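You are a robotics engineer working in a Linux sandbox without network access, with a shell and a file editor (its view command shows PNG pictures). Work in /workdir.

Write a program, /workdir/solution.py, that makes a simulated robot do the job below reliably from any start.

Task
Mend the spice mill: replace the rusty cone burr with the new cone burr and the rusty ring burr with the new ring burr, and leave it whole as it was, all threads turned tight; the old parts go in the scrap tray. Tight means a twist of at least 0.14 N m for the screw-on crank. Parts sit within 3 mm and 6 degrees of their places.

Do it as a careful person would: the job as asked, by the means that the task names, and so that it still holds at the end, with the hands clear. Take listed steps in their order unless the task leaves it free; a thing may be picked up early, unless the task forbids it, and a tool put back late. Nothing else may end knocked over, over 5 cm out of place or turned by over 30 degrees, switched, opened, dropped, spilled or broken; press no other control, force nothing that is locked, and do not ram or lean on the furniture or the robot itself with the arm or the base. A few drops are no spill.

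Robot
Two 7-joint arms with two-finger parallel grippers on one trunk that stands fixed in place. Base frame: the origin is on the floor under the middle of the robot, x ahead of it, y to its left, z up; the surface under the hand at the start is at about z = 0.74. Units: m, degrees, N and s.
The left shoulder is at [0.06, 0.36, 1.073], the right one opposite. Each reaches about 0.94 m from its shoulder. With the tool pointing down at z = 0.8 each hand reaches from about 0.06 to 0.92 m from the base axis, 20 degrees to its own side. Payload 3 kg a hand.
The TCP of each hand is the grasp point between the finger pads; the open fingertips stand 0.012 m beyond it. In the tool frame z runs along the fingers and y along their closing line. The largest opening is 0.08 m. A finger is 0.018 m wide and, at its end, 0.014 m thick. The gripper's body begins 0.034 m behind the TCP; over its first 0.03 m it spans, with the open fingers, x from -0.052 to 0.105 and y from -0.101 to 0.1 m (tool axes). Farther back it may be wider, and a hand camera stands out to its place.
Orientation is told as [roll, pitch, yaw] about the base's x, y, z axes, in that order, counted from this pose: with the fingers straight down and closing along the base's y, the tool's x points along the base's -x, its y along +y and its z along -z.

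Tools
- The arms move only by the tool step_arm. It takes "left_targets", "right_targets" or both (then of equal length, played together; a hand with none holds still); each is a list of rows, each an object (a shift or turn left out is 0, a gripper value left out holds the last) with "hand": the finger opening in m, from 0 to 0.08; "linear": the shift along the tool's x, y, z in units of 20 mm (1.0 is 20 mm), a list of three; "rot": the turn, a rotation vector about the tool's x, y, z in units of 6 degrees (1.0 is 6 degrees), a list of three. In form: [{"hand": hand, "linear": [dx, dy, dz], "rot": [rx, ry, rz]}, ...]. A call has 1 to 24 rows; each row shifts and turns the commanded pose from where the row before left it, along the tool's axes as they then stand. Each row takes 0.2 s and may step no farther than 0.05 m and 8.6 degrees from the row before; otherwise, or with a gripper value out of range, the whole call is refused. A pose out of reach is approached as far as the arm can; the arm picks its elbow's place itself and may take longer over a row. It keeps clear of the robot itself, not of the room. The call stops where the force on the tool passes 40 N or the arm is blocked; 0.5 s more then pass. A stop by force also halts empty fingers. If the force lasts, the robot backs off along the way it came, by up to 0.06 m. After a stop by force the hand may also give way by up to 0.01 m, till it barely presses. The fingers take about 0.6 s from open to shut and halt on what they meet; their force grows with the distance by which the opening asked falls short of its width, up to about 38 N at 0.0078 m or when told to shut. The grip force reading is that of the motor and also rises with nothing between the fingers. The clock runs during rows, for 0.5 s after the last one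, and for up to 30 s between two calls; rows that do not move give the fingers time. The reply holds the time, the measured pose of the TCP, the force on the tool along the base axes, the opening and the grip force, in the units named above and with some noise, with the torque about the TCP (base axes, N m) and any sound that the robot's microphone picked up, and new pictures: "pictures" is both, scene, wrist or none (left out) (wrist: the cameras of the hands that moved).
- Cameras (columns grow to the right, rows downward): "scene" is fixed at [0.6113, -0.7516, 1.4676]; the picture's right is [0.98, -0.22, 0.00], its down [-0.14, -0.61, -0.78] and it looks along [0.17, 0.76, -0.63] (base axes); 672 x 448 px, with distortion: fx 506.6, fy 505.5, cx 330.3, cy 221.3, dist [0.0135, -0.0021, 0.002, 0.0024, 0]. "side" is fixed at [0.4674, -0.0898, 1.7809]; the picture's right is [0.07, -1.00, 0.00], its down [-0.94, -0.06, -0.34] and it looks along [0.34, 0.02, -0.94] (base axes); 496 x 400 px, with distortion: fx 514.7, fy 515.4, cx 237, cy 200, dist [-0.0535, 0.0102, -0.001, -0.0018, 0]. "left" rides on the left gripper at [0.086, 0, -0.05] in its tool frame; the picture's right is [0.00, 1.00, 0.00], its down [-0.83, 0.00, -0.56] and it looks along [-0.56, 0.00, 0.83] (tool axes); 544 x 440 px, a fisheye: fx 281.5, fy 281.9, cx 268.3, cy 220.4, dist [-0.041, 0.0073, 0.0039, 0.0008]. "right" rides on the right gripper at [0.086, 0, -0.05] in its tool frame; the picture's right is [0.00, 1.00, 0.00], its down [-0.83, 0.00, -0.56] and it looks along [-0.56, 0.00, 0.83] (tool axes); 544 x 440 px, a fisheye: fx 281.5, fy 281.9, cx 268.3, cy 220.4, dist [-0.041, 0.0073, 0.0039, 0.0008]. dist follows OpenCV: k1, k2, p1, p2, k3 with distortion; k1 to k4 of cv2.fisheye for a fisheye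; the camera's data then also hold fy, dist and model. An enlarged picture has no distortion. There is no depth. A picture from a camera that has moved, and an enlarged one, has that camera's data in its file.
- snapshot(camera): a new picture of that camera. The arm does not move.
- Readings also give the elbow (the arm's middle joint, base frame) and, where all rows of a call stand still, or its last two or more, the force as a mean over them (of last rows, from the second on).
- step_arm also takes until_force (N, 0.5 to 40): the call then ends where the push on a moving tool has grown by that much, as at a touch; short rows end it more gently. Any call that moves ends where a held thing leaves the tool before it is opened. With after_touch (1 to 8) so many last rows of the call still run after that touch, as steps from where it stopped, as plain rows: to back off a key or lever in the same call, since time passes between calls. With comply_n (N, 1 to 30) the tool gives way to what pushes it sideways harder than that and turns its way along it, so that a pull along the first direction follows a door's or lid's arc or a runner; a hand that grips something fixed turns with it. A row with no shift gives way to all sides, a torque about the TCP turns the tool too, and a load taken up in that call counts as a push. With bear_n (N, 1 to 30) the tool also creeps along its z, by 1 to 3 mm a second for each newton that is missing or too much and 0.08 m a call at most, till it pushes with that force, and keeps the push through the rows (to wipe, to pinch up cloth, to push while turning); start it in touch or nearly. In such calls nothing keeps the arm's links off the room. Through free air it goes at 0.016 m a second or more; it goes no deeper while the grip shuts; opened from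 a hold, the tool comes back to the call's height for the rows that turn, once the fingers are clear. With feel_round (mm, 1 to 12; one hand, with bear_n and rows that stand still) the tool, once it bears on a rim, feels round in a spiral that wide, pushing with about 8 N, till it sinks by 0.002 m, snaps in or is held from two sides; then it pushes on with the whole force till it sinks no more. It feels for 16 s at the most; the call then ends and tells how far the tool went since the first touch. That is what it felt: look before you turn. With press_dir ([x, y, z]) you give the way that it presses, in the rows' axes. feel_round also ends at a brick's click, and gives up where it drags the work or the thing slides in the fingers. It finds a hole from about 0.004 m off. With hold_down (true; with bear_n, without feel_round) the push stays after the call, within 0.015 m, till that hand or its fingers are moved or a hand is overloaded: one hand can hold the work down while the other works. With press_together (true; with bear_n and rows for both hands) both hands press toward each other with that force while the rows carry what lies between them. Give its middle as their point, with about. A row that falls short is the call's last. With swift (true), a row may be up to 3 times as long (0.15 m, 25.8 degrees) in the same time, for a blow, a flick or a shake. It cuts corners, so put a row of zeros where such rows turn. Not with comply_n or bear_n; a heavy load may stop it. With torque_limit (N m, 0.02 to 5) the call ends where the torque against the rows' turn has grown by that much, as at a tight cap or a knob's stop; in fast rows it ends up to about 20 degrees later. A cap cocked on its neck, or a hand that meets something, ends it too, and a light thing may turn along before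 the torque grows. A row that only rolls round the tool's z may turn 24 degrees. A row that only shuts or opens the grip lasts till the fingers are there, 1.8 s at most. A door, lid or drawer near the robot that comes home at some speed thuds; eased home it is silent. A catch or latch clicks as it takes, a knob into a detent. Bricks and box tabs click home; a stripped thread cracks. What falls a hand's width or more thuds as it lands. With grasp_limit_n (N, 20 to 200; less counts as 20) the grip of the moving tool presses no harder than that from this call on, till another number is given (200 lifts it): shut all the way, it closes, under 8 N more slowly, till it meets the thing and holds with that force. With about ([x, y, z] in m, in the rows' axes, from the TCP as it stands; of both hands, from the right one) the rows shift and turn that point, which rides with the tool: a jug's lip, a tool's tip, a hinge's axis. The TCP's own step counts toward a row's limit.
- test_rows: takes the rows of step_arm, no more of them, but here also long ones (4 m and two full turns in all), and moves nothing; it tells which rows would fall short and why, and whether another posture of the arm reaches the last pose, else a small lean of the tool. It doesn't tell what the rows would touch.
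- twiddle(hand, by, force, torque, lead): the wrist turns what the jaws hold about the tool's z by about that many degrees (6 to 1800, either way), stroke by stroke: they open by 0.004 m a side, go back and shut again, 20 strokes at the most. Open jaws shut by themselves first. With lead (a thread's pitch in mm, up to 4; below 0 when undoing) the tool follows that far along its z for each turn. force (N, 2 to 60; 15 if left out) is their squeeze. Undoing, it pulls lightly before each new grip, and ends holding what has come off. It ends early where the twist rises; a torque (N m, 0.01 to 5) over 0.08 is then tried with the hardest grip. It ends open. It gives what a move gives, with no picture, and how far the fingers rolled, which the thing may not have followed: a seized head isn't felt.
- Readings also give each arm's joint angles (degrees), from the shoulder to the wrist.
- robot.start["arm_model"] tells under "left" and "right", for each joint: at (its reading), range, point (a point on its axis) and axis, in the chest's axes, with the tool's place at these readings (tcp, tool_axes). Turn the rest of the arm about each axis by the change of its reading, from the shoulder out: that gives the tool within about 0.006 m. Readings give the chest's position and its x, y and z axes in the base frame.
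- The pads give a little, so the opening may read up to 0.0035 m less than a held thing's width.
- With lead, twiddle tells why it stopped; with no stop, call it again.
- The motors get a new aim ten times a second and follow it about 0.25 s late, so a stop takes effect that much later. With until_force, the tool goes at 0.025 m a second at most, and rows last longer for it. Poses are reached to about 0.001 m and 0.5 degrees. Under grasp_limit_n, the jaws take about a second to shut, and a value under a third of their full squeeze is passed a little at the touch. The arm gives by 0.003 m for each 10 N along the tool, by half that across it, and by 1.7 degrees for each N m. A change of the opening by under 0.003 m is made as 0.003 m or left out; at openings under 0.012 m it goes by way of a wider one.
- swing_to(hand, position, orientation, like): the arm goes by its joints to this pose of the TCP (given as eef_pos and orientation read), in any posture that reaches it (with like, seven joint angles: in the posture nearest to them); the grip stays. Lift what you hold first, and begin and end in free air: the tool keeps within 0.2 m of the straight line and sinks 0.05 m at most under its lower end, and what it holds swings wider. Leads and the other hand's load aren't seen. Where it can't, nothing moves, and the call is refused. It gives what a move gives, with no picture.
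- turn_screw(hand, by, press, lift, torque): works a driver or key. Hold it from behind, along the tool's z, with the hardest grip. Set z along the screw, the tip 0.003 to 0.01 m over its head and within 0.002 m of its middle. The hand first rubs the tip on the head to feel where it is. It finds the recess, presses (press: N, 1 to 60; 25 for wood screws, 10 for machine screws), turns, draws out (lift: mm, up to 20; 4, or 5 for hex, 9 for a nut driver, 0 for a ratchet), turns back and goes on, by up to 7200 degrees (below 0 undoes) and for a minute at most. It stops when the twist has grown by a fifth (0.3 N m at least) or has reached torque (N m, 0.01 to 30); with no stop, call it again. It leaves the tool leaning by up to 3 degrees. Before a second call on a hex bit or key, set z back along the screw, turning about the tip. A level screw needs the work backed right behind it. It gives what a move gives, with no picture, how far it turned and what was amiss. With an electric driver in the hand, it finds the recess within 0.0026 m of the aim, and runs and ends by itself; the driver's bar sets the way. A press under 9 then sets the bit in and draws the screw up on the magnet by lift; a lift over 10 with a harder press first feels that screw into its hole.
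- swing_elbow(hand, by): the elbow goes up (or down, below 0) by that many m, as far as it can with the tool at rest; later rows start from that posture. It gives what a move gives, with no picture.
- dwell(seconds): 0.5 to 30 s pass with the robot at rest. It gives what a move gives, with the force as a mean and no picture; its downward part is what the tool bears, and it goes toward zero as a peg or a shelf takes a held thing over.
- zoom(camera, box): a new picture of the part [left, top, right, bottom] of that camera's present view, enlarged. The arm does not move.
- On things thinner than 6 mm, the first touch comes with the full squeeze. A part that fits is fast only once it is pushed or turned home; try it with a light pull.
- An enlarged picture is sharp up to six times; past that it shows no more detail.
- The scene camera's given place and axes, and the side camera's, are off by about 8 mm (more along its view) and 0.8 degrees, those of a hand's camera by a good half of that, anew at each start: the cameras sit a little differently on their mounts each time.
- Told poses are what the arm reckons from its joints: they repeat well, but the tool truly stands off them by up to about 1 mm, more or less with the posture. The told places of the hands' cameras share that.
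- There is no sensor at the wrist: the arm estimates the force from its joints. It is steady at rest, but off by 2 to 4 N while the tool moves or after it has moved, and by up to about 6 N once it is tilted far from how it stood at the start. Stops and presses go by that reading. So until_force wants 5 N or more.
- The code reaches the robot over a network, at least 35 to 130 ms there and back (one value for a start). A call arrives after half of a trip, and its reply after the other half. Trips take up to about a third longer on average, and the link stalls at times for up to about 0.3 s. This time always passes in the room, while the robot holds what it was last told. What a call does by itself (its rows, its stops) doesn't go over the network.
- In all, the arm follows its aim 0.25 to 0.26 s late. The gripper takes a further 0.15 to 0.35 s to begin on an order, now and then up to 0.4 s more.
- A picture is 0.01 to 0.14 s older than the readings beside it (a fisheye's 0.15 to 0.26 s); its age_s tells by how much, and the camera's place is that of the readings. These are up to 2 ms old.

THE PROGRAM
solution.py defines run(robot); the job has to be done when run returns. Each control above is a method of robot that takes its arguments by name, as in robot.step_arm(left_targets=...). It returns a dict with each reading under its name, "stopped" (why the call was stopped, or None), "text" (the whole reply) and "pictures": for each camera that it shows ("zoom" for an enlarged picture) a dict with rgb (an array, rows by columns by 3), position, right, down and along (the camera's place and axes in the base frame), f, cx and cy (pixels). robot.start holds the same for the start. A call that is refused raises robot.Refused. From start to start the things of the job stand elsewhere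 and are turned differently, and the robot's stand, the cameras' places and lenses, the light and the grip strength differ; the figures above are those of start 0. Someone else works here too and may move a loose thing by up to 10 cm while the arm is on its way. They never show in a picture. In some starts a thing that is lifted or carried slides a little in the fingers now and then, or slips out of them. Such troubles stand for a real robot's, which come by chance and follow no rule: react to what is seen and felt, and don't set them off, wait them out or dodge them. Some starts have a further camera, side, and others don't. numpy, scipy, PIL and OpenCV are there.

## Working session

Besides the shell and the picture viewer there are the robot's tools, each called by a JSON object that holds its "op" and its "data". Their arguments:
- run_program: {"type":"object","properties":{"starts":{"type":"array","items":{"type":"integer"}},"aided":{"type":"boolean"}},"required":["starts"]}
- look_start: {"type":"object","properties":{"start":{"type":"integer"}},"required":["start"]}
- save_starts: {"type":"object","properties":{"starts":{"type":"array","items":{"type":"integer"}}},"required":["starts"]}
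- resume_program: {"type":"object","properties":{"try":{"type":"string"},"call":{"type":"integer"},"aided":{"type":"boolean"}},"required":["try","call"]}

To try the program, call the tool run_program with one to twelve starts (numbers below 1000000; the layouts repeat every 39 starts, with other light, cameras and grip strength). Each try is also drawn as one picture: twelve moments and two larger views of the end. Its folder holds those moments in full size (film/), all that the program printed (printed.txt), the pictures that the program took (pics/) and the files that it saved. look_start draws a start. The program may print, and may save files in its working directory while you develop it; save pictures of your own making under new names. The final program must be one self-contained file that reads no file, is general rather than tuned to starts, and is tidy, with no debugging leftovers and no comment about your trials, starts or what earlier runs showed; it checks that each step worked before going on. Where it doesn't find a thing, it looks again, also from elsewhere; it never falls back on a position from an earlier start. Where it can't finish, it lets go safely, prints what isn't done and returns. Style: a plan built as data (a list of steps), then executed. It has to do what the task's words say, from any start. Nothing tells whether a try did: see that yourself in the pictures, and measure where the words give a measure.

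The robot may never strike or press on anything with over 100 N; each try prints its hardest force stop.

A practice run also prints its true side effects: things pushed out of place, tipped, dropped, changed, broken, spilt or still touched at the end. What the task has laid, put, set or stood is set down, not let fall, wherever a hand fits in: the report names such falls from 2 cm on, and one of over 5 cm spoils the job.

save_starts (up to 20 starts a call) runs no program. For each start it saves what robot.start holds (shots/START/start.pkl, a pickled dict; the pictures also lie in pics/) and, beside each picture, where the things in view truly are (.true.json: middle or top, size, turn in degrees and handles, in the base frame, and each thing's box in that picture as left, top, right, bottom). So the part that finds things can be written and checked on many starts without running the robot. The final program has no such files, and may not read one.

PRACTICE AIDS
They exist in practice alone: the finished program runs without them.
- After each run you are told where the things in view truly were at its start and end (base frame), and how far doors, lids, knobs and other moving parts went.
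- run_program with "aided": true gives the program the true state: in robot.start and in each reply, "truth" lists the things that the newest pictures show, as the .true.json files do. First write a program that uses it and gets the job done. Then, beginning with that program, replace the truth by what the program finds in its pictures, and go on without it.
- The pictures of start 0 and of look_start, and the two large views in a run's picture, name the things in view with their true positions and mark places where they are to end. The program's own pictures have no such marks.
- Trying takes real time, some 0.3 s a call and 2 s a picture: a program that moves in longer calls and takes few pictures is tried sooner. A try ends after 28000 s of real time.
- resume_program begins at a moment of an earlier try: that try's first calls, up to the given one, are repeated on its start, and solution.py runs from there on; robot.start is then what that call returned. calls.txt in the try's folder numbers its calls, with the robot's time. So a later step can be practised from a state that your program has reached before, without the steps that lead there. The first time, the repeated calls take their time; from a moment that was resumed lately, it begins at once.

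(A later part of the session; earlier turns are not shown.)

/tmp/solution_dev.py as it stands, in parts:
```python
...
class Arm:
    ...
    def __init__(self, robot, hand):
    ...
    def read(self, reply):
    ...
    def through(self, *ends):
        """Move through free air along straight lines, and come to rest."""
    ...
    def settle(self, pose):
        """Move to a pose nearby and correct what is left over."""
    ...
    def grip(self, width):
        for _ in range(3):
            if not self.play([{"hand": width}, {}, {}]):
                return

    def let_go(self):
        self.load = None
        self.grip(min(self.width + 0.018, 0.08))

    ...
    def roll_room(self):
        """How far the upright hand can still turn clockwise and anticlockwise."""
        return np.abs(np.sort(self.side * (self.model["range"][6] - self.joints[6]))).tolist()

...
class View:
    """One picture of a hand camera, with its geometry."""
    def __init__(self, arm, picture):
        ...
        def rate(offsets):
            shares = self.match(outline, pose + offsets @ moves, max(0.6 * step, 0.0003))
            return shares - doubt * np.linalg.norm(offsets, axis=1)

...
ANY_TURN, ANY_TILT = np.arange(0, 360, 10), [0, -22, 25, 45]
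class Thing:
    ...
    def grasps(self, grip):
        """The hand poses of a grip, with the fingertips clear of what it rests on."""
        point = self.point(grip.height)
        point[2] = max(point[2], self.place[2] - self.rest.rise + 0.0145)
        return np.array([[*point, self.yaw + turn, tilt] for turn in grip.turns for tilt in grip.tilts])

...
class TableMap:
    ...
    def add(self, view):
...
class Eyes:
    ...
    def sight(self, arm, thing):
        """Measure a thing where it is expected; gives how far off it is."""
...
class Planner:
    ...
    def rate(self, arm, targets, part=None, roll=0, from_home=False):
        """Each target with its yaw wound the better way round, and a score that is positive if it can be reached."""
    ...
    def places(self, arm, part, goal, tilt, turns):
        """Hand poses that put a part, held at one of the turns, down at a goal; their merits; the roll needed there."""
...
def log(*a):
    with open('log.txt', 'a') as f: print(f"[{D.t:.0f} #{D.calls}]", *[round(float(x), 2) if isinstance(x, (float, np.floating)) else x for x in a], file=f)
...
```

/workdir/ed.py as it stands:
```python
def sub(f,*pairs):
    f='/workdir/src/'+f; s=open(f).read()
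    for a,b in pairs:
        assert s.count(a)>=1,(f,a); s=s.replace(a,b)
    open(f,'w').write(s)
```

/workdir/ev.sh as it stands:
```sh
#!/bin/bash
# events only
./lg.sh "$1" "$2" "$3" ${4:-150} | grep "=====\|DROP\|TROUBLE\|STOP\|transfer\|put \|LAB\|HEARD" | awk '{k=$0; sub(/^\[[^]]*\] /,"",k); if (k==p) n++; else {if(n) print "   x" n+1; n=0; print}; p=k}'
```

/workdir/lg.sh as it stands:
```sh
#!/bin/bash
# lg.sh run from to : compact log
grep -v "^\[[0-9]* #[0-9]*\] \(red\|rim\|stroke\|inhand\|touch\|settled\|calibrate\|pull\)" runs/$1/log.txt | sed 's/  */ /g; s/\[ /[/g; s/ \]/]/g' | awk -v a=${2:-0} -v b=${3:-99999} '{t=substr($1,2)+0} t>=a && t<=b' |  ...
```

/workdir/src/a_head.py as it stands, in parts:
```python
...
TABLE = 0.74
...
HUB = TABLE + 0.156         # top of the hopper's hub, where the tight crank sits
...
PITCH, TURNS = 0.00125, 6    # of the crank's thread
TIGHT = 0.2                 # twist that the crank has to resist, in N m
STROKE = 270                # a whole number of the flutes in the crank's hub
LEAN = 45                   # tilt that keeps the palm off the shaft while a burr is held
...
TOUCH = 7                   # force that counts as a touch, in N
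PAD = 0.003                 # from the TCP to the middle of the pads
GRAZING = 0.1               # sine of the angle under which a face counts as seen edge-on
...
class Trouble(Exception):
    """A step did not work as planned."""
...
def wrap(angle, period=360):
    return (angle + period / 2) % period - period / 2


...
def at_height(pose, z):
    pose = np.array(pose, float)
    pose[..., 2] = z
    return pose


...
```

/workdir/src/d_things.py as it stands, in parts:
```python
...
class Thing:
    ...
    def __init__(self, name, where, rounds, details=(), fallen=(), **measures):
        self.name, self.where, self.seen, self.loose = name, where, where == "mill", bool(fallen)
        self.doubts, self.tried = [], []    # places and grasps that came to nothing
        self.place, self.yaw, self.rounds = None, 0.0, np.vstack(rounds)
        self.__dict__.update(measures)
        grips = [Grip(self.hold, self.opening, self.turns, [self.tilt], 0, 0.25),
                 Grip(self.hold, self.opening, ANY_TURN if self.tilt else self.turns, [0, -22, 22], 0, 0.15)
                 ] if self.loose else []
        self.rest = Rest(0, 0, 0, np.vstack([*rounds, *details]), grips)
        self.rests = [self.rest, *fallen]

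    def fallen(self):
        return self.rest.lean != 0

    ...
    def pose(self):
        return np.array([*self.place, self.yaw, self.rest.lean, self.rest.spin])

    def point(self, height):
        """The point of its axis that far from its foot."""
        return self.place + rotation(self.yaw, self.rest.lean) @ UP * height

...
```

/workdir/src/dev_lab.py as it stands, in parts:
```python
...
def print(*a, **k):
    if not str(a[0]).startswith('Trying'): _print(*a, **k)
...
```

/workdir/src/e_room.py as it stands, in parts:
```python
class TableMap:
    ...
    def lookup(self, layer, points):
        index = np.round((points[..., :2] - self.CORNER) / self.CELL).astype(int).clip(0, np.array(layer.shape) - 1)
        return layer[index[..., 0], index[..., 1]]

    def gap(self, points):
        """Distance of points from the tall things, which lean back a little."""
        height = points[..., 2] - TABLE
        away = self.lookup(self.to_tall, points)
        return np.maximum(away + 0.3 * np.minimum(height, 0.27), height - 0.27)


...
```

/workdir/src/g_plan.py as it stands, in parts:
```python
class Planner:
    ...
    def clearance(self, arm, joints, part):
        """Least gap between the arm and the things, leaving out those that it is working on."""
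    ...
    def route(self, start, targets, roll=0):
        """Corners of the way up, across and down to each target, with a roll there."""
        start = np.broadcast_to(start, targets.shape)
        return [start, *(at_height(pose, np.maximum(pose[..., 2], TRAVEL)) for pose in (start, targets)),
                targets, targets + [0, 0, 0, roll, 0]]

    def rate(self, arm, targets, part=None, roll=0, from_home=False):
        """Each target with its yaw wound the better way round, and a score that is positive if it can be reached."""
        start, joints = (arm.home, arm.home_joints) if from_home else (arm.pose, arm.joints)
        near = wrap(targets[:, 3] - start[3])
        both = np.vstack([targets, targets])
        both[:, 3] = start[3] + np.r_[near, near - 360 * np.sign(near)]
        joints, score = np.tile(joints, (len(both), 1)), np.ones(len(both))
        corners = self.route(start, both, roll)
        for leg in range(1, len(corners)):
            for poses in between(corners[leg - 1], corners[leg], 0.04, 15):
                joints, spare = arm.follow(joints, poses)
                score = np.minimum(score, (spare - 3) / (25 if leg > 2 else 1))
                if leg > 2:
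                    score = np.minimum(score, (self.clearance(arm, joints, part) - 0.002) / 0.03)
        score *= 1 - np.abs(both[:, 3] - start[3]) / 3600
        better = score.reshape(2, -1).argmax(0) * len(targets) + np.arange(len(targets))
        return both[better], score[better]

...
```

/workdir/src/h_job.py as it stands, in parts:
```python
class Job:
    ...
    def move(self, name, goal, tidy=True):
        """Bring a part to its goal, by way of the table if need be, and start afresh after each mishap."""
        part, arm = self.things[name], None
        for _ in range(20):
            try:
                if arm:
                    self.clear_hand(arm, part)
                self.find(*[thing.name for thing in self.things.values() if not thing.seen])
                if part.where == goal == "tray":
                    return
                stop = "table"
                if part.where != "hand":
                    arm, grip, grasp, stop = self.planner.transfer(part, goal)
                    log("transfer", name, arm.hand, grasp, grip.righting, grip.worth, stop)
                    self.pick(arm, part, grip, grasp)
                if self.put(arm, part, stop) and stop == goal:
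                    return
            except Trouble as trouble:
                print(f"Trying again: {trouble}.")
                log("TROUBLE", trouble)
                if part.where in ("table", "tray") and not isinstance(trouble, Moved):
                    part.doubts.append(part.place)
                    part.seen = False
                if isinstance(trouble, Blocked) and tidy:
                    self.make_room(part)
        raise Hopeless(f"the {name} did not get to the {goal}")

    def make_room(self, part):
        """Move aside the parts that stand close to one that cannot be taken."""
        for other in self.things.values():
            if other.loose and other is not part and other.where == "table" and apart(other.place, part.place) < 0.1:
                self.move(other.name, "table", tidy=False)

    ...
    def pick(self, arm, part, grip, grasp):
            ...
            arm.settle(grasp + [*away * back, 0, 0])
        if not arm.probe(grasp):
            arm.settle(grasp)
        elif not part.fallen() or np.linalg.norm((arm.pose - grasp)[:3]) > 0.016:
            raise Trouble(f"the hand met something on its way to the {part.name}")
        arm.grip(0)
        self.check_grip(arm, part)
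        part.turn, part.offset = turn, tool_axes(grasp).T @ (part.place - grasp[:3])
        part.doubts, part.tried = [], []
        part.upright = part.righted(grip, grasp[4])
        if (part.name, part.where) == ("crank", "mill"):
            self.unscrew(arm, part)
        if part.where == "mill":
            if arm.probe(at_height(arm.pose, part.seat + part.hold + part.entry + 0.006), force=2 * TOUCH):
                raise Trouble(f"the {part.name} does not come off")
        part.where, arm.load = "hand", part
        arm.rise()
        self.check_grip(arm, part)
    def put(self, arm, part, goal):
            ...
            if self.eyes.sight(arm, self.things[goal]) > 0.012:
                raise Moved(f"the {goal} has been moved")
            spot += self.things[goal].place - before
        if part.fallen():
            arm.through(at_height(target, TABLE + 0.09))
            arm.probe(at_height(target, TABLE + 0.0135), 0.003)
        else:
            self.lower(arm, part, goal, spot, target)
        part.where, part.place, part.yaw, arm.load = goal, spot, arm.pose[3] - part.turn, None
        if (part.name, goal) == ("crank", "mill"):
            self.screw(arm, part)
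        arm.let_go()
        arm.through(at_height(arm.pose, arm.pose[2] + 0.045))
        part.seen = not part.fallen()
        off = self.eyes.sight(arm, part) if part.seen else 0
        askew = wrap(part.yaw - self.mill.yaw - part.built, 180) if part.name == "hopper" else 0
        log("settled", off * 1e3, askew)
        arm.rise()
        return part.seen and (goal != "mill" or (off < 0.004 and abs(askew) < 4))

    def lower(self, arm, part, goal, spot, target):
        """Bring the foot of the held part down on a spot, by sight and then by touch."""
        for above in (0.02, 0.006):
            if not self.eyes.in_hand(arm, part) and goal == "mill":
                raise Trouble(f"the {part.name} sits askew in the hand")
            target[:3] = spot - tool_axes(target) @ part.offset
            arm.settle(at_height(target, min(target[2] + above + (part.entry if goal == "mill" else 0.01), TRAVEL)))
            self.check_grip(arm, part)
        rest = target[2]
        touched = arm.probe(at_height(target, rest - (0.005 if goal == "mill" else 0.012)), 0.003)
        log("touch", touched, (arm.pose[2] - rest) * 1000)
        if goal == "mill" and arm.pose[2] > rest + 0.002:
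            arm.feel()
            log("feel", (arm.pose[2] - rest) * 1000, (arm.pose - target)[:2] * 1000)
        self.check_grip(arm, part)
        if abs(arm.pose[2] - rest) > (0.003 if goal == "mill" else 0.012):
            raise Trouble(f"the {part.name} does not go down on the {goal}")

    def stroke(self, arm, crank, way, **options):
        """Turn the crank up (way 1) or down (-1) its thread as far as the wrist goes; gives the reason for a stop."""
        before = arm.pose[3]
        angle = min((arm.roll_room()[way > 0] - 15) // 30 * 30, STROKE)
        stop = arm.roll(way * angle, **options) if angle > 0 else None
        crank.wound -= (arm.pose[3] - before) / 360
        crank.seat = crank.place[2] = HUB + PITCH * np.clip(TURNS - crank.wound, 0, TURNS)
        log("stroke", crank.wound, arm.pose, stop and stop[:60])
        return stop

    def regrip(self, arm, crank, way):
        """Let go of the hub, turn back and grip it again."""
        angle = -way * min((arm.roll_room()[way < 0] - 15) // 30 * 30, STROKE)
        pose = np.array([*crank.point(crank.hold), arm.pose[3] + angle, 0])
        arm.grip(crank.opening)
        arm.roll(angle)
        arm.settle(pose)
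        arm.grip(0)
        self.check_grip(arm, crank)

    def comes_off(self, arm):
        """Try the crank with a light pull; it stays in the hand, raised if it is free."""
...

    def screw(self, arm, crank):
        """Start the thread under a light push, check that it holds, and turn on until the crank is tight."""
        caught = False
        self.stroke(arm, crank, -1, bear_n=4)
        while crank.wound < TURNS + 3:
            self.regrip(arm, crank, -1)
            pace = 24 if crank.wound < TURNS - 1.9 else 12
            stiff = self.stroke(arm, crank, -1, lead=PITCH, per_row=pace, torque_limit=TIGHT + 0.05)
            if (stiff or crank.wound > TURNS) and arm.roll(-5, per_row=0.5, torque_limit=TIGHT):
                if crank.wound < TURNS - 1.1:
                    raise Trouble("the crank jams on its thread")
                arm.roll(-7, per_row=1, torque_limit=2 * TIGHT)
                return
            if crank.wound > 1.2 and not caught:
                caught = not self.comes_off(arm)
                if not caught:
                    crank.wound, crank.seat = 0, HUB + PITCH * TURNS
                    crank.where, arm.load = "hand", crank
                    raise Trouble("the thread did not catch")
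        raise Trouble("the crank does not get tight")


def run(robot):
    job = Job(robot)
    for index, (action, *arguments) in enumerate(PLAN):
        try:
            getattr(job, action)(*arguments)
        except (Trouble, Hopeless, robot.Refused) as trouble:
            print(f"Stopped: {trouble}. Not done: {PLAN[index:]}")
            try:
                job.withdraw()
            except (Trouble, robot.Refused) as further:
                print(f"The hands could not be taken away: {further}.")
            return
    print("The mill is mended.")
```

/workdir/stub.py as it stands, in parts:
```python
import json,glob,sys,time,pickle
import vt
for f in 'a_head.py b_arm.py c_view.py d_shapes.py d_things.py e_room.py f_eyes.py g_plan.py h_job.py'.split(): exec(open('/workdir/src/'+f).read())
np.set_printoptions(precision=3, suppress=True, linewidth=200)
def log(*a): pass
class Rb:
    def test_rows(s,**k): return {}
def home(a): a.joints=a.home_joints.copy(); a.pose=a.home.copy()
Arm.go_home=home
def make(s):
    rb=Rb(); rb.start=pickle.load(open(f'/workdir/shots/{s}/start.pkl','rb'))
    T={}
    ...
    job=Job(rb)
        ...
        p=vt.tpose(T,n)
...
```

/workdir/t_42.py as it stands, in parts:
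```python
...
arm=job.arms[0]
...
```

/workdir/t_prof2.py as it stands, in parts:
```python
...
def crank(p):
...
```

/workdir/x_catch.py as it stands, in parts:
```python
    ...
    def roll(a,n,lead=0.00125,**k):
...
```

View /workdir/m1.png

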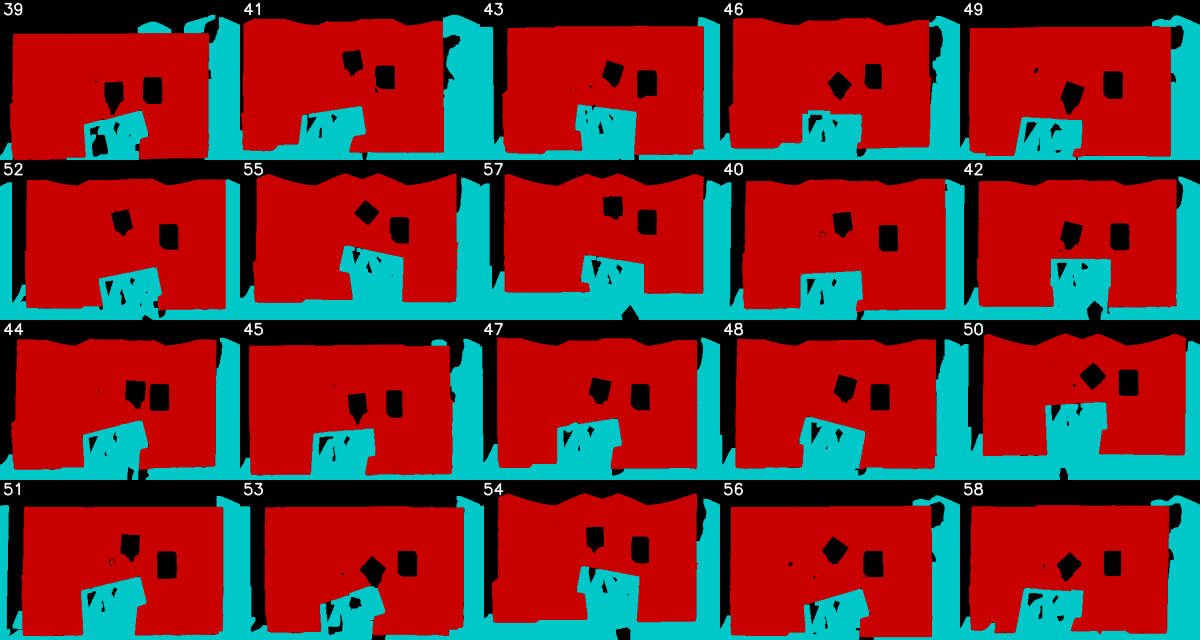

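```bash
cd /workdir; rm -rf src_v3_bak; cp -r src src_v3_bak; cat ed.py; python3 - <<'EOF'
from ed import sub
sub('e_room.py',('''        """Distance of points from the tall things, which lean back a little."""
        height = points[..., 2] - TABLE
        away = self.lookup(self.to_tall, points)
        return np.maximum(away + 0.3 * np.minimum(height, 0.27), height - 0.27)
''','''        """Distance of points from the tall things, which lean away from the robot."""
        height = points[..., 2] - TABLE
        away = self.lookup(self.to_tall, points - np.multiply.outer(np.minimum(height, 0.27), [0.55, 0, 0]))
        return np.maximum(0.9 * away, height - 0.27)
'''))
sub('d_things.py',('''        self.doubts, self.tried = [], []    # places and grasps that came to nothing
''','''        self.doubts, self.tried = [], []    # places and grasps that came to nothing
        self.margin = MARGIN
'''))
sub('g_plan.py',('''(self.clearance(arm, joints, part) - 0.002) / 0.03''','''(self.clearance(arm, joints, part) - margin) / 0.03'''),
('''        corners = self.route(start, both, roll)
''','''        corners, margin = self.route(start, both, roll), part.margin if part else MARGIN
'''))
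sub('a_head.py',('''TIGHT = 0.2                 # twist that the crank has to resist, in N m
''','''TWIST = 0.45                # most that the crank is twisted with, in N m; the fingers slip at about as much
'''),('''PAD = 0.003 ''','''MARGIN = 0.002              # least gap between the things and the balls that generously cover the hand
PAD = 0.003 '''))
sub('h_job.py',('''                if part.where in ("table", "tray") and not isinstance(trouble, Moved):
                    part.doubts.append(part.place)
                    part.seen = False
                if isinstance(trouble, Blocked) and tidy:
                    self.make_room(part)
''','''                blocked = isinstance(trouble, Blocked)
                if part.where in ("table", "tray") and (part.fallen() if blocked else not isinstance(trouble, Moved)):
                    part.doubts.append(part.place)
                    part.seen = False
                if blocked:
                    part.margin = max(part.margin - 0.004, -0.01)
                if blocked and tidy:
                    self.make_room(part)
'''),
('''        part.doubts, part.tried = [], []
''','''        part.doubts, part.tried = [], []
'''),
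('''        part.where, part.place, part.yaw, arm.load = goal, spot, arm.pose[3] - part.turn, None
        if (part.name, goal) == ("crank", "mill"):
            self.screw(arm, part)
        arm.let_go()
        arm.through(at_height(arm.pose, arm.pose[2] + 0.045))
        part.seen = not part.fallen()
        off = self.eyes.sight(arm, part) if part.seen else 0
''','''        part.where, part.place, part.yaw, arm.load = goal, spot, arm.pose[3] - part.turn, None
        part.margin = MARGIN
        if (part.name, goal) == ("crank", "mill"):
            self.screw(arm, part)
            off = self.tighten(arm, part)
        else:
            off = self.release(arm, part)
'''),
('''    def lower(self, arm''','''    def release(self, arm, part):
        """Let go of a part and look at it from above; gives how far it is from where it was set."""
        arm.let_go()
        arm.through(at_height(arm.pose, arm.pose[2] + 0.045))
        part.seen = not part.fallen()
        return self.eyes.sight(arm, part) if part.seen else 0

    def lower(self, arm'''),
('''    def stroke(self, arm, crank, way, **options):
        """Turn the crank up (way 1) or down (-1) its thread as far as the wrist goes; gives the reason for a stop."""
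        before = arm.pose[3]
        angle = min((arm.roll_room()[way > 0] - 15) // 30 * 30, STROKE)
        stop = arm.roll(way * angle, **options) if angle > 0 else None
''','''    def stroke(self, arm, crank, way, most=STROKE, **options):
        """Turn the crank up (way 1) or down (-1) its thread as far as the wrist goes."""
        before = arm.pose[3]
        angle = min((arm.roll_room()[way > 0] - 15) // 30 * 30, STROKE, most)
        stop = arm.roll(way * angle, **options) if angle > 0 else None
'''),
('''stop and stop[:60])
        return stop
''','''stop and stop[:60])
'''),
('''        pose = np.array([*crank.point(crank.hold), arm.pose[3] + angle, 0])
        arm.grip(crank.opening)
        arm.roll(angle)
        arm.settle(pose)
''','''        pose = np.array([*crank.point(crank.hold), arm.pose[3] + angle, 0])
        arm.grip(crank.opening)
        if angle:
            arm.roll(angle)
        arm.settle(pose)
'''))
s=open('src/h_job.py').read()
a=s.index('    def screw(self'); b=s.index('\n\ndef run(robot)')
s=s[:a]+'''    def screw(self, arm, crank):
        """Start the thread under a light push, check that it holds, and run the crank nearly to its end."""
        caught, end = False, TURNS - 0.1
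        self.stroke(arm, crank, -1, bear_n=4)
        for _ in range(4 * TURNS):
            self.regrip(arm, crank, -1)
            self.stroke(arm, crank, -1, 360 * (end - crank.wound), lead=PITCH, torque_limit=TWIST)
            if crank.wound > end - 0.05:
                return
            if crank.wound > 1.2 and not caught:
                caught = not self.comes_off(arm)
                if not caught:
                    crank.wound, crank.seat = 0, HUB + PITCH * TURNS
                    crank.where, arm.load = "hand", crank
                    raise Trouble("the thread did not catch")
        raise Trouble("the crank jams on its thread")

    def tighten(self, arm, crank):
        """Turn on bit by bit with the hardest grip, until the crank is seen to stay behind the hand."""
        self.release(arm, crank)
        for _ in range(20):
            before = crank.yaw
            self.regrip(arm, crank, -1)
            self.stroke(arm, crank, -1, 30, lead=PITCH, per_row=3, torque_limit=TWIST)
            crank.place = at_height(self.mill.place, crank.seat)
            off = self.release(arm, crank)
            log("tighten", wrap(crank.yaw - before), wrap(crank.yaw - self.mill.yaw - crank.built))
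            if abs(wrap(crank.yaw - before)) < 4:
                return off
        raise Trouble("the crank does not get tight")
'''+s[b:]
open('src/h_job.py','w').write(s)
EOF
./mk; python3 t_42.py | head -6
```

```text
def sub(f,*pairs):
    f='/workdir/src/'+f; s=open(f).read()
    for a,b in pairs:
        assert s.count(a)>=1,(f,a); s=s.replace(a,b)
    open(f,'w').write(s)
1269 ../solution.py
[ 0.778 -0.186  0.74 ] 0.064
right [45] [([-95.0, 45.0], np.float64(-0.19)), ([-85.0, 45.0], np.float64(-0.42)), ([-105.0, 45.0], np.float64(-0.43)), ([-75.0, 45.0], np.float64(-0.66)), ([-65.0, 45.0], np.float64(-0.66))]
right [0, -22, 22] [([125.0, 0.0], np.float64(0.21)), ([135.0, 0.0], np.float64(0.21)), ([145.0, 0.0], np.float64(0.13)), ([-45.0, 22.0], np.float64(0.05)), ([-55.0, 22.0], np.float64(-0.07))]
left [45] [([255.0, 45.0], np.float64(-3.72)), ([235.0, 45.0], np.float64(-3.74)), ([-355.0, 45.0], np.float64(-30.11)), ([355.0, 45.0], np.float64(-30.11)), ([-345.0, 45.0], np.float64(-30.2))]
left [0, -22, 22] [([355.0, 22.0], np.float64(-3.61)), ([345.0, 22.0], np.float64(-3.62)), ([335.0, 22.0], np.float64(-3.63)), ([265.0, 22.0], np.float64(-3.71)), ([245.0, 22.0], np.float64(-3.73))]
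(array([  0.778,  -0.186,   0.762, 125.   ,   0.   ]), 'table')
```

```bash
cd /workdir; sed -i 's/max(part.margin - 0.004, -0.01)/max(part.margin - 0.004, -0.006)/' src/h_job.py; ./mk; for r in runs/030_start* runs/040_start*; do echo -n "${r:5} "; awk '/put hopper mill/{f=1} f&&/settled/{printf "%s ", $5; f=0} END{print ""}' $r/log.txt; done | paste - - - -
```

```text
1269 ../solution.py
030_start39 -2.93 	030_start41 -0.37 	030_start43 -0.43 	030_start46 -0.01 
030_start49 -0.02 	030_start52 -0.45 	030_start55 -0.29 	030_start57 -0.56 
040_start40 -3.83 	040_start42 	040_start44 -2.78 	040_start45 -0.9 
040_start47 -0.35 	040_start48 -0.41 	040_start50 -0.43 	040_start51 -4.73 -0.19 
040_start53 -0.21 	040_start54 -0.84 	040_start56 0.53 	040_start58 0.08 
```

{"op": "run_program", "data": {"starts": [42,53,78,80,82,85,88,91,94,96]}}

```text
start 42: the program ran to its end; ended at 741 s after 480 calls; force stops 0; side effects: none; picture: runs/041_start42/film.png
truly, at the start (base frame, m): spice mill middle [0.649, -0.116, 0.824], turned -104.0 degrees; new cone burr middle [0.596, -0.326, 0.761], turned -107.0 degrees; new ring burr middle [0.778, -0.186, 0.752], turned -175.0 degrees; hopper middle [0.652, -0.116, 0.865], turned -104.0 degrees; screw-on crank middle [0.681, -0.123, 0.915], turned -104.0 degrees; rusty cone burr middle [0.652, -0.116, 0.849], turned -104.0 degrees; rusty ring burr middle [0.652, -0.116, 0.84], turned -104.0 degrees; scrap top [0.675, 0.22, 0.744], turned -90.0 degrees
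truly, at the end (base frame, m): spice mill middle [0.649, -0.116, 0.824], turned -104.0 degrees; new cone burr middle [0.652, -0.116, 0.849], turned -127.0 degrees; new ring burr middle [0.652, -0.117, 0.84], turned 55.0 degrees; hopper middle [0.652, -0.117, 0.865], turned -103.0 degrees; screw-on crank middle [0.681, -0.124, 0.915], turned -105.0 degrees; rusty cone burr middle [0.635, 0.202, 0.765], turned 67.0 degrees; rusty ring burr middle [0.675, 0.238, 0.756], turned -84.0 degrees; scrap top [0.675, 0.22, 0.744], turned -90.0 degrees
The mill is mended.

start 53: the program ran to its end; ended at 687 s after 481 calls; force stops 0; side effects: none; picture: runs/041_start53/film.png
truly, at the start (base frame, m): spice mill middle [0.769, 0.029, 0.824], turned -41.0 degrees; new cone burr middle [0.593, 0.006, 0.761], turned 124.0 degrees; new ring burr middle [0.789, -0.175, 0.752], turned 25.0 degrees; hopper middle [0.771, 0.031, 0.865], turned -41.0 degrees; screw-on crank middle [0.791, 0.055, 0.915], turned -41.0 degrees; rusty cone burr middle [0.771, 0.031, 0.849], turned -41.0 degrees; rusty ring burr middle [0.771, 0.031, 0.84], turned -41.0 degrees; scrap top [0.725, 0.27, 0.744], turned -90.0 degrees
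truly, at the end (base frame, m): spice mill middle [0.769, 0.029, 0.824], turned -41.0 degrees; new cone burr middle [0.771, 0.031, 0.849], turned 143.0 degrees; new ring burr middle [0.771, 0.032, 0.84], turned 25.0 degrees; hopper middle [0.771, 0.032, 0.865], turned -40.0 degrees; screw-on crank middle [0.797, 0.048, 0.915], turned -57.0 degrees; rusty cone burr middle [0.686, 0.254, 0.765], turned 99.0 degrees; rusty ring burr middle [0.725, 0.288, 0.756], turned -41.0 degrees; scrap top [0.726, 0.27, 0.744], turned -90.0 degrees
The mill is mended.

start 78: the program ran to its end; ended at 1190 s after 837 calls; force stops 0; side effects: none; picture: runs/041_start78/film.png
truly, at the start (base frame, m): spice mill middle [0.791, -0.103, 0.824], turned -87.0 degrees; new cone burr middle [0.72, -0.309, 0.761], turned 37.0 degrees; new ring burr middle [0.71, -0.221, 0.752], turned -17.0 degrees; hopper middle [0.794, -0.103, 0.865], turned -87.0 degrees; screw-on crank middle [0.824, -0.102, 0.915], turned -87.0 degrees; rusty cone burr middle [0.794, -0.103, 0.849], turned -87.0 degrees; rusty ring burr middle [0.794, -0.103, 0.84], turned -87.0 degrees; scrap top [0.775, 0.17, 0.744], turned -90.0 degrees; scrap tray middle [0.775, 0.17, 0.752], turned -90.0 degrees
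truly, at the end (base frame, m): spice mill middle [0.791, -0.103, 0.824], turned -87.0 degrees; new cone burr middle [0.72, -0.309, 0.761], turned 37.0 degrees; new ring burr middle [0.71, -0.221, 0.752], turned -17.0 degrees; hopper middle [0.52, -0.034, 0.771], turned -59.0 degrees; screw-on crank middle [0.598, -0.518, 0.759], turned -165.0 degrees; rusty cone burr middle [0.794, -0.103, 0.849], turned -87.0 degrees; rusty ring burr middle [0.521, -0.349, 0.752], turned -23.0 degrees; scrap top [0.775, 0.17, 0.744], turned -90.0 degrees
Trying again: the right arm was stopped: stopped in row 8 (right hand): the held thing left the tool; the commanded pose is now the measured one.
Stopped: the rusty ring did not get to the tray. Not done: [('move', 'rusty ring', 'tray'), ('move', 'rusty cone', 'tray'), ('move', 'new cone', 'mill'), ('move', 'new ring', 'mill'), ('move', 'hopper', 'mill'), ('move', 'crank', 'mill'), ('withdraw',)]

start 80: the program ran to its end; ended at 715 s after 460 calls; force stops 0; side effects: none; picture: runs/041_start80/film.png
truly, at the start (base frame, m): spice mill middle [0.556, -0.112, 0.824], turned -80.0 degrees; new cone burr middle [0.738, -0.172, 0.761], turned 80.0 degrees; new ring burr middle [0.437, -0.256, 0.752], turned 108.0 degrees; hopper middle [0.559, -0.112, 0.865], turned -80.0 degrees; screw-on crank middle [0.589, -0.106, 0.915], turned -80.0 degrees; rusty cone burr middle [0.559, -0.112, 0.849], turned -80.0 degrees; rusty ring burr middle [0.559, -0.112, 0.84], turned -80.0 degrees; scrap top [0.675, 0.12, 0.744], turned -90.0 degrees
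truly, at the end (base frame, m): spice mill middle [0.556, -0.112, 0.824], turned -80.0 degrees; new cone burr middle [0.559, -0.112, 0.849], turned 83.0 degrees; new ring burr middle [0.559, -0.111, 0.84], turned 109.0 degrees; hopper middle [0.559, -0.112, 0.865], turned -79.0 degrees; screw-on crank middle [0.589, -0.107, 0.915], turned -81.0 degrees; rusty cone burr middle [0.634, 0.102, 0.765], turned 120.0 degrees; rusty ring burr middle [0.675, 0.138, 0.756], turned -19.0 degrees; scrap top [0.675, 0.12, 0.744], turned -90.0 degrees
The mill is mended.

start 82: the program ran to its end; ended at 753 s after 492 calls; force stops 0; side effects: none; picture: runs/041_start82/film.png
truly, at the start (base frame, m): spice mill middle [0.65, 0.034, 0.824], turned -108.0 degrees; new cone burr middle [0.73, -0.144, 0.761], turned 123.0 degrees; new ring burr middle [0.767, -0.256, 0.752], turned 110.0 degrees; hopper middle [0.653, 0.033, 0.865], turned -108.0 degrees; screw-on crank middle [0.682, 0.024, 0.915], turned -108.0 degrees; rusty cone burr middle [0.653, 0.033, 0.849], turned -108.0 degrees; rusty ring burr middle [0.653, 0.033, 0.84], turned -108.0 degrees; scrap top [0.725, 0.27, 0.744], turned -90.0 degrees; scrap tray middle [0.725, 0.27, 0.752], turned -90.0 degrees
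truly, at the end (base frame, m): spice mill middle [0.65, 0.034, 0.824], turned -108.0 degrees; new cone burr middle [0.653, 0.033, 0.849], turned 123.0 degrees; new ring burr middle [0.653, 0.033, 0.84], turned 110.0 degrees; hopper middle [0.653, 0.032, 0.865], turned -108.0 degrees; screw-on crank middle [0.682, 0.023, 0.915], turned -110.0 degrees; rusty cone burr middle [0.685, 0.252, 0.765], turned 81.0 degrees; rusty ring burr middle [0.725, 0.288, 0.756], turned -58.0 degrees; scrap top [0.725, 0.27, 0.744], turned -90.0 degrees
Trying again: the hopper is not where it was.
The mill is mended.

start 85: the program ran to its end; ended at 685 s after 460 calls; force stops 0; side effects: none; picture: runs/041_start85/film.png
truly, at the start (base frame, m): spice mill middle [0.732, -0.063, 0.824], turned -133.0 degrees; new cone burr middle [0.56, -0.385, 0.761], turned -102.0 degrees; new ring burr middle [0.634, -0.268, 0.752], turned 50.0 degrees; hopper middle [0.734, -0.065, 0.865], turned -133.0 degrees; screw-on crank middle [0.756, -0.086, 0.915], turned -133.0 degrees; rusty cone burr middle [0.734, -0.065, 0.849], turned -133.0 degrees; rusty ring burr middle [0.734, -0.065, 0.84], turned -133.0 degrees; scrap top [0.675, 0.17, 0.744], turned -90.0 degrees; scrap tray middle [0.675, 0.17, 0.752], turned -90.0 degrees
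truly, at the end (base frame, m): spice mill middle [0.732, -0.063, 0.824], turned -133.0 degrees; new cone burr middle [0.734, -0.065, 0.849], turned -163.0 degrees; new ring burr middle [0.734, -0.065, 0.84], turned 49.0 degrees; hopper middle [0.735, -0.065, 0.865], turned -133.0 degrees; screw-on crank middle [0.756, -0.087, 0.915], turned -135.0 degrees; rusty cone burr middle [0.636, 0.152, 0.765], turned 17.0 degrees; rusty ring burr middle [0.676, 0.188, 0.756], turned -133.0 degrees; scrap top [0.676, 0.17, 0.744], turned -90.0 degrees
The mill is mended.

start 88: the program ran to its end; ended at 738 s after 482 calls; force stops 0; side effects: none; picture: runs/041_start88/film.png
truly, at the start (base frame, m): spice mill middle [0.791, -0.113, 0.824], turned -21.0 degrees; new cone burr middle [0.523, -0.11, 0.761], turned 156.0 degrees; new ring burr middle [0.629, -0.353, 0.752], turned -133.0 degrees; hopper middle [0.792, -0.11, 0.865], turned -21.0 degrees; screw-on crank middle [0.803, -0.082, 0.915], turned -21.0 degrees; rusty cone burr middle [0.792, -0.11, 0.849], turned -21.0 degrees; rusty ring burr middle [0.792, -0.11, 0.84], turned -21.0 degrees; scrap top [0.725, 0.17, 0.744], turned -90.0 degrees
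truly, at the end (base frame, m): spice mill middle [0.791, -0.113, 0.824], turned -21.0 degrees; new cone burr middle [0.792, -0.11, 0.849], turned -114.0 degrees; new ring burr middle [0.792, -0.109, 0.84], turned 147.0 degrees; hopper middle [0.792, -0.109, 0.865], turned -21.0 degrees; screw-on crank middle [0.804, -0.082, 0.915], turned -22.0 degrees; rusty cone burr middle [0.687, 0.187, 0.765], turned -34.0 degrees; rusty ring burr middle [0.725, 0.154, 0.756], turned 69.0 degrees; scrap top [0.725, 0.17, 0.744], turned -90.0 degrees
Trying again: the hand met something on its way to the hopper.
The mill is mended.

start 91: the program ran to its end; ended at 788 s after 527 calls; force stops 0; side effects: none; picture: runs/041_start91/film.png
truly, at the start (base frame, m): spice mill middle [0.565, -0.054, 0.824], turned -77.0 degrees; new cone burr middle [0.754, -0.163, 0.761], turned 54.0 degrees; new ring burr middle [0.719, -0.008, 0.752], turned 93.0 degrees; hopper middle [0.568, -0.053, 0.865], turned -77.0 degrees; screw-on crank middle [0.598, -0.046, 0.915], turned -77.0 degrees; rusty cone burr middle [0.568, -0.053, 0.849], turned -77.0 degrees; rusty ring burr middle [0.568, -0.053, 0.84], turned -77.0 degrees; scrap top [0.675, 0.27, 0.744], turned -90.0 degrees; scrap tray middle [0.675, 0.27, 0.752], turned -90.0 degrees
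truly, at the end (base frame, m): spice mill middle [0.565, -0.054, 0.824], turned -77.0 degrees; new cone burr middle [0.568, -0.053, 0.849], turned 54.0 degrees; new ring burr middle [0.568, -0.053, 0.84], turned 95.0 degrees; hopper middle [0.568, -0.052, 0.865], turned -77.0 degrees; screw-on crank middle [0.598, -0.048, 0.915], turned -79.0 degrees; rusty cone burr middle [0.637, 0.251, 0.765], turned 133.0 degrees; rusty ring burr middle [0.675, 0.286, 0.756], turned -7.0 degrees; scrap top [0.675, 0.27, 0.744], turned -90.0 degrees; scrap tray middle [0.675, 0.27, 0.752], turned -90.0 degrees
Trying again: the left arm was stopped: stopped in row 7 (left hand): the held thing left the tool; the commanded pose is now the measured one.
Trying again: the crank is not where it was.
The mill is mended.

start 94: the program ran to its end; ended at 707 s after 472 calls; force stops 0; side effects: none; picture: runs/041_start94/film.png
truly, at the start (base frame, m): spice mill middle [0.511, -0.013, 0.824], turned -40.0 degrees; new cone burr middle [0.65, -0.063, 0.761], turned -1.0 degrees; new ring burr middle [0.59, -0.229, 0.752], turned -141.0 degrees; hopper middle [0.513, -0.011, 0.865], turned -40.0 degrees; screw-on crank middle [0.533, 0.013, 0.915], turned -40.0 degrees; rusty cone burr middle [0.513, -0.011, 0.849], turned -40.0 degrees; rusty ring burr middle [0.513, -0.011, 0.84], turned -40.0 degrees; scrap top [0.625, 0.22, 0.744], turned -90.0 degrees
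truly, at the end (base frame, m): spice mill middle [0.511, -0.013, 0.824], turned -40.0 degrees; new cone burr middle [0.513, -0.01, 0.849], turned -1.0 degrees; new ring burr middle [0.513, -0.01, 0.84], turned -141.0 degrees; hopper middle [0.513, -0.011, 0.865], turned -42.0 degrees; screw-on crank middle [0.533, 0.012, 0.915], turned -42.0 degrees; rusty cone burr middle [0.586, 0.202, 0.765], turned -179.0 degrees; rusty ring burr middle [0.626, 0.237, 0.756], turned 41.0 degrees; scrap top [0.625, 0.22, 0.744], turned -90.0 degrees; scrap tray middle [0.625, 0.22, 0.752], turned -90.0 degrees
The mill is mended.

start 96: the program ran to its end; ended at 577 s after 379 calls; force stops 0; side effects: none; picture: runs/041_start96/film.png
truly, at the start (base frame, m): spice mill middle [0.464, 0.031, 0.824], turned -87.0 degrees; new cone burr middle [0.591, -0.096, 0.761], turned 33.0 degrees; new ring burr middle [0.579, -0.226, 0.752], turned -25.0 degrees; hopper middle [0.467, 0.031, 0.865], turned -87.0 degrees; screw-on crank middle [0.498, 0.033, 0.915], turned -87.0 degrees; rusty cone burr middle [0.467, 0.031, 0.849], turned -87.0 degrees; rusty ring burr middle [0.467, 0.031, 0.84], turned -87.0 degrees; scrap top [0.575, 0.27, 0.744], turned -90.0 degrees; scrap tray middle [0.575, 0.27, 0.752], turned -90.0 degrees
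truly, at the end (base frame, m): spice mill middle [0.464, 0.031, 0.824], turned -87.0 degrees; new cone burr middle [0.591, -0.096, 0.761], turned 33.0 degrees; new ring burr middle [0.579, -0.226, 0.752], turned -25.0 degrees; hopper middle [0.235, 0.429, 0.771], turned -1.0 degrees; screw-on crank middle [0.688, 0.1, 0.759], turned 15.0 degrees; rusty cone burr middle [0.468, 0.031, 0.849], turned -87.0 degrees; rusty ring burr middle [0.467, 0.031, 0.84], turned -87.0 degrees; scrap top [0.575, 0.27, 0.744], turned -90.0 degrees; scrap tray middle [0.575, 0.27, 0.752], turned -90.0 degrees
Trying again: the right arm was stopped: stopped in row 3 (right hand): the held thing left the tool; the commanded pose is now the measured one.
Trying again: the left arm was stopped: stopped in row 4 (left hand): the held thing left the tool; the commanded pose is now the measured one.
Trying again: no arm can take the hopper.
Trying again: no arm can take the hopper.
Trying again: no arm can take the hopper.
Trying again: no arm can take the hopper.
Trying again: no arm can take the hopper.
Trying again: no arm can take the hopper.
Trying again: no arm can take the hopper.
Trying again: no arm can take the hopper.
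Trying again: no arm can take the hopper.
Trying again: no arm can take the hopper.
Trying again: no arm can take the hopper.
Trying again: no arm can take the hopper.
Trying again: no arm can take the hopper.
Trying again: no arm can take the hopper.
Trying again: no arm can take the hopper.
Stopped: the hopper did not get to the table. Not done: [('move', 'hopper', 'table'), ('move', 'rusty ring', 'tray'), ('move', 'rusty cone', 'tray'), ('move', 'new cone', 'mill'), ('move', 'new ring', 'mill'), ('move', 'hopper', 'mill'), ('move', 'crank', 'mill'), ('withdraw',)]
```

```bash
cd /workdir; ./ev.sh 041_start78 0 600 150 | head -20; echo; ./lg.sh 041_start96 180 600 150 | grep -v "find\|sight mill" | head -50; echo; grep -h tighten runs/041_start*/log.txt | awk '{printf "%s/%s ", $4,$5} END{print ""}'; grep -B6 "met something" runs/041_start88/log.txt | sed 's/  */ /g' | cut -c1-150
```

```text
[85 #60] transfer crank right [0.794 -0.104 0.914 77.558 0.] 0 1 table
[219 #132] put crank table [0.59 -0.49 0.758 -0. 0.]
[242 #145] transfer hopper right [0.793 -0.105 0.889 92.199 0.] 0 1 table
[265 #159] put hopper table [0.52 -0.035 0.795 120. 0.]
[284 #172] transfer rusty ring right [0.794 -0.105 0.85 120. 45.] 0 0.25 table
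[309 #187] put rusty ring table [0.52 -0.35 0.762 -60. 45.]
[339 #206] transfer rusty ring right [0.519 -0.35 0.762 -49.9 45.] 0 0.25 table
[360 #220] put rusty ring table [0.695 -0.42 0.762 -120. 45.]
[387 #238] transfer rusty ring right [0.696 -0.421 0.762 -119.8 45.] 0 0.25 table
[407 #252] put rusty ring table [0.52 -0.35 0.762 -120. 45.]
[432 #270] transfer rusty ring right [0.52 -0.35 0.762 -49.8 45.] 0 0.25 table
[454 #283] put rusty ring table [0.695 -0.42 0.762 -120. 45.]
[477 #299] transfer rusty ring right [0.695 -0.42 0.762 -120.2 45.] 0 0.25 table
[493 #309] put rusty ring table [0.52 -0.35 0.762 -120. 45.]
[518 #327] transfer rusty ring right [0.52 -0.35 0.762 -50.1 45.] 0 0.25 table
[540 #341] put rusty ring table [0.695 -0.42 0.762 -120. 45.]
[564 #357] transfer rusty ring right [0.695 -0.42 0.762 -120.3 45.] 0 0.25 table
[586 #372] put rusty ring table [0.52 -0.35 0.762 -120. 45.]

[200 #124] put crank table [0.695 0.07 0.758 0. 0.]
[218 #137] sight crank 0.71 [0.737 0.056 0. -0.427 0. 0.]
[226 #141] transfer hopper right [0.468 0.031 0.889 93.447 0.] 0 1 table
[237 #148] sight hopper 0.7 [-0.14 0.249 0. 0.476 0. 0.]
[251 #158] put hopper table [0.52 -0.42 0.795 0. 0.]
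[258 #161] STOP step_arm stopped in row 3 (right hand): the held thing left the tool; the commanded pose is now the
[258 #161] HEARD heard: thud
[258 #161] TROUBLE the right arm was stopped: stopped in row 3 (right hand): the held thing left the tool; the commanded pose is now the measured one
[290 #178] transfer hopper left [0.345 -0.254 0.797 -86.077 -27.] 1 1 table
[297 #181] sight hopper 0.49 [1.116 -1.29 0. 0. 0. 0.]
[301 #184] sight hopper 0.55 [-0.665 -0.084 0. 0. 0. 0.]
[314 #193] put hopper table [0.485 0.42 0.795 -0. 50.]
[339 #208] transfer hopper left [0.376 0.421 0.797 -170. -27.] 1 1 table
[353 #212] sight hopper 0.55 [-1.515 -0.499 0. 0. 0. 0.]
[356 #214] sight hopper 0.53 [-0.492 0.343 0. 0. 0. 0.]
[366 #221] put hopper table [0.555 0.42 0.795 160. 50.]
[402 #237] transfer hopper left [0.589 0.408 0.787 -19.378 62.] -1 1 table
[410 #240] sight hopper 0.54 [-1.005 0.266 0. -0.824 0. 0.]
[413 #243] sight hopper 0.45 [-1.328 0.254 0. 1.787 0. 0.]
[426 #251] put hopper table [0.485 -0.14 0.795 -220. -5.]
[456 #266] transfer hopper left [0.491 -0.145 0.795 4.497 0.] 0 1 table
[464 #269] sight hopper 0.85 [-0.156 0.436 0. 0.374 0. 0.]
[467 #272] sight hopper 0.74 [-1.156 -0.24 0. 0.245 0. 0.]
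[478 #279] put hopper table [0.52 0.42 0.795 -0. 0.]
[486 #283] STOP step_arm stopped in row 4 (left hand): the held thing left the tool; the commanded pose is now the 
[486 #283] HEARD heard: thud
[486 #283] TROUBLE the left arm was stopped: stopped in row 4 (left hand): the held thing left the tool; the commanded pose is now the measured one
[511 #299] TROUBLE no arm can take the hopper
[522 #302] TROUBLE no arm can take the hopper
[526 #305] TROUBLE no arm can take the hopper
[530 #308] TROUBLE no arm can take the hopper
[534 #311] TROUBLE no arm can take the hopper
[538 #314] TROUBLE no arm can take the hopper
[541 #317] TROUBLE no arm can take the hopper
[545 #320] TROUBLE no arm can take the hopper
[548 #323] TROUBLE no arm can take the hopper
[552 #326] TROUBLE no arm can take the hopper
[555 #329] TROUBLE no arm can take the hopper
[559 #332] TROUBLE no arm can take the hopper
[562 #335] TROUBLE no arm can take the hopper
[566 #338] TROUBLE no arm can take the hopper
[569 #341] TROUBLE no arm can take the hopper

-29.97/6.37 -7.43/-1.06 -0.14/-1.2 -29.66/5.37 -18.54/-13.17 -4.39/-17.56 -0.43/-17.99 -29.67/6.11 -8.39/-2.28 0.02/-2.27 -29.17/4.29 -6.22/-1.93 0.15/-1.78 -30.54/4.73 -7.93/-3.2 0.52/-2.68 -28.9/6.41 -7.14/-0.73 -0.57/-1.3 -28.64/6.84 -9.64/-2.8 -0.61/-3.41 -28.47/5.91 -7.34/-1.43 0.05/-1.38 
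[217 #131] touch True 1.21
[220 #134] sight crank 0.67 [ 1.128 0.564 0. -0.798 0. 0. ]
[220 #134] settled 1.26 0
[222 #135] transfer hopper right [ 0.792 -0.111 0.889 -21.364 0. ] 0 1 table
[228 #138] sight mill 0.7 [-0.775 0.436 0. -0.155 0. 0. ]
[233 #142] sight hopper 0.62 [ 0.333 -0.177 0. 85.312 0. 0. ]
[242 #147] TROUBLE the hand met something on its way to the hopper
```

```bash
cd /workdir; ./lg.sh 041_start96 486 515 150 | head; cat > t_96.py <<'EOF'
from stub import *
from PIL import Image
def view(arm,f):
    j=json.load(open(f+'.json')); j['rgb']=np.array(Image.open(f+'.png').convert('RGB')); return View(arm,j)
def load(s,R):
    job=make(s); job.table.__init__()
    job.table.add(view(job.arms[0],R+'/pics/003_right')); job.table.add(view(job.arms[1],R+'/pics/004_left')); return job
def show(P,arm,gr,th,n=3):
    w,s=P.rate(arm,gr,th,from_home=True); k=np.argsort(-s)[:n]; return [(w[i].round(2).tolist(),round(float(s[i]),2)) for i in k]
if __name__=='__main__':
    job=load(0,'runs/041_start78'); T=job.things; P=job.planner
    T['crank'].place=np.array([0.59,-0.49,TABLE]);T['crank'].where='table';T['hopper'].place=np.array([0.52,-0.035,TABLE]);T['hopper'].where='table'
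    th=T['rusty ring']
    for arm in job.arms:
        print(arm.hand,'pick',show(P,arm,th.grasps(th.rest.grips[0]),th))
        print(arm.hand,'tray',show(P,arm,P.places(arm,th,'tray',45,ANY_TURN)[0],th))
    job=load(18,'runs/041_start96'); T=job.things; P=job.planner
    T['crank'].place=np.array([0.688,0.1,TABLE]);T['crank'].where='table'; th=T['hopper']; th.where='table'
    for rest in th.rests[0],th.rests[2]:
        th.rest=rest; th.place=np.array([0.235,0.429,TABLE+rest.rise]); th.yaw=89
        for arm in job.arms:
            for g in rest.grips: print(rest.lean,arm.hand,g.tilts,show(P,arm,th.grasps(g),th))
    print(job.arms[1].model['range'], job.arms[1].home_joints)
EOF
python3 t_96.py
```

```text
[486 #283] STOP step_arm stopped in row 4 (left hand): the held thing left the tool; the commanded pose is now the 
[486 #283] HEARD heard: thud
[486 #283] TROUBLE the left arm was stopped: stopped in row 4 (left hand): the held thing left the tool; the commanded pose is now the measured one
[511 #299] find hopper table [0.278 0.424 0.74] 0.75 [0.238 0.43 0.74 -1.077 0. 0.]
[511 #299] TROUBLE no arm can take the hopper
right pick [([0.79, -0.1, 0.85, 123.0, 45.0], 0.97), ([0.79, -0.1, 0.85, 133.0, 45.0], 0.96), ([0.79, -0.1, 0.85, 143.0, 45.0], 0.96)]
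right tray [([0.74, 0.15, 0.77, -100.0, 45.0], -0.39), ([0.74, 0.17, 0.77, -100.0, 45.0], -0.7), ([0.78, 0.15, 0.77, 200.0, 45.0], -0.7)]
left pick [([0.79, -0.1, 0.85, -157.0, 45.0], -0.16), ([0.79, -0.1, 0.85, 93.0, 45.0], -0.19), ([0.79, -0.1, 0.85, -167.0, 45.0], -0.3)]
left tray [([0.78, 0.15, 0.77, 80.0, 45.0], -0.12), ([0.78, 0.17, 0.77, 80.0, 45.0], -0.22), ([0.78, 0.19, 0.77, 80.0, 45.0], -0.31)]
0 right [0] [([0.24, 0.43, 0.8, -271.0, 0.0], -30.89), ([0.24, 0.43, 0.8, 269.0, 0.0], -30.9)]
0 right [0, -22, 22] [([0.24, 0.43, 0.8, 269.0, 22.0], -0.24), ([0.24, 0.43, 0.8, 89.0, -22.0], -0.28), ([0.24, 0.43, 0.8, -271.0, 22.0], -3.7)]
0 left [0] [([0.24, 0.43, 0.8, -271.0, 0.0], -3.7), ([0.24, 0.43, 0.8, 269.0, 0.0], -3.7)]
0 left [0, -22, 22] [([0.24, 0.43, 0.8, -271.0, 0.0], -3.7), ([0.24, 0.43, 0.8, -271.0, -22.0], -3.7), ([0.24, 0.43, 0.8, -271.0, 22.0], -3.7)]
-180 right [-27] [([0.24, 0.43, 0.8, 19.0, -27.0], 0.99), ([0.24, 0.43, 0.8, 29.0, -27.0], 0.99), ([0.24, 0.43, 0.8, 39.0, -27.0], 0.99)]
-180 right [0, -22, 25, 45] [([0.24, 0.43, 0.8, 269.0, 25.0], -0.18), ([0.24, 0.43, 0.8, 89.0, -22.0], -0.28), ([0.24, 0.43, 0.8, 269.0, 45.0], -3.7)]
-180 right [0, -22, 25, 45] [([0.24, 0.43, 0.8, 19.0, -22.0], 0.99), ([0.24, 0.43, 0.8, 29.0, -22.0], 0.99), ([0.24, 0.43, 0.8, 39.0, -22.0], 0.98)]
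-180 left [-27] [([0.24, 0.43, 0.8, -201.0, -27.0], -0.15), ([0.24, 0.43, 0.8, -191.0, -27.0], -0.15), ([0.24, 0.43, 0.8, -181.0, -27.0], -0.15)]
-180 left [0, -22, 25, 45] [([0.24, 0.43, 0.8, 89.0, 45.0], -0.08), ([0.24, 0.43, 0.8, -271.0, 0.0], -3.7), ([0.24, 0.43, 0.8, -271.0, -22.0], -3.7)]
-180 left [0, -22, 25, 45] [([0.24, 0.43, 0.8, 19.0, 45.0], 0.31), ([0.24, 0.43, 0.8, 29.0, 45.0], 0.31), ([0.24, 0.43, 0.8, 9.0, 45.0], 0.3)]
[[-164.  164.]
 [ -99.   99.]
 [-164.  164.]
 [   6.  174.]
 [-164.  164.]
 [ -33.  179.]
 [-209.  119.]] [ -5.756 -30.843  -0.215 144.217  -0.12   66.635  -5.891]
```

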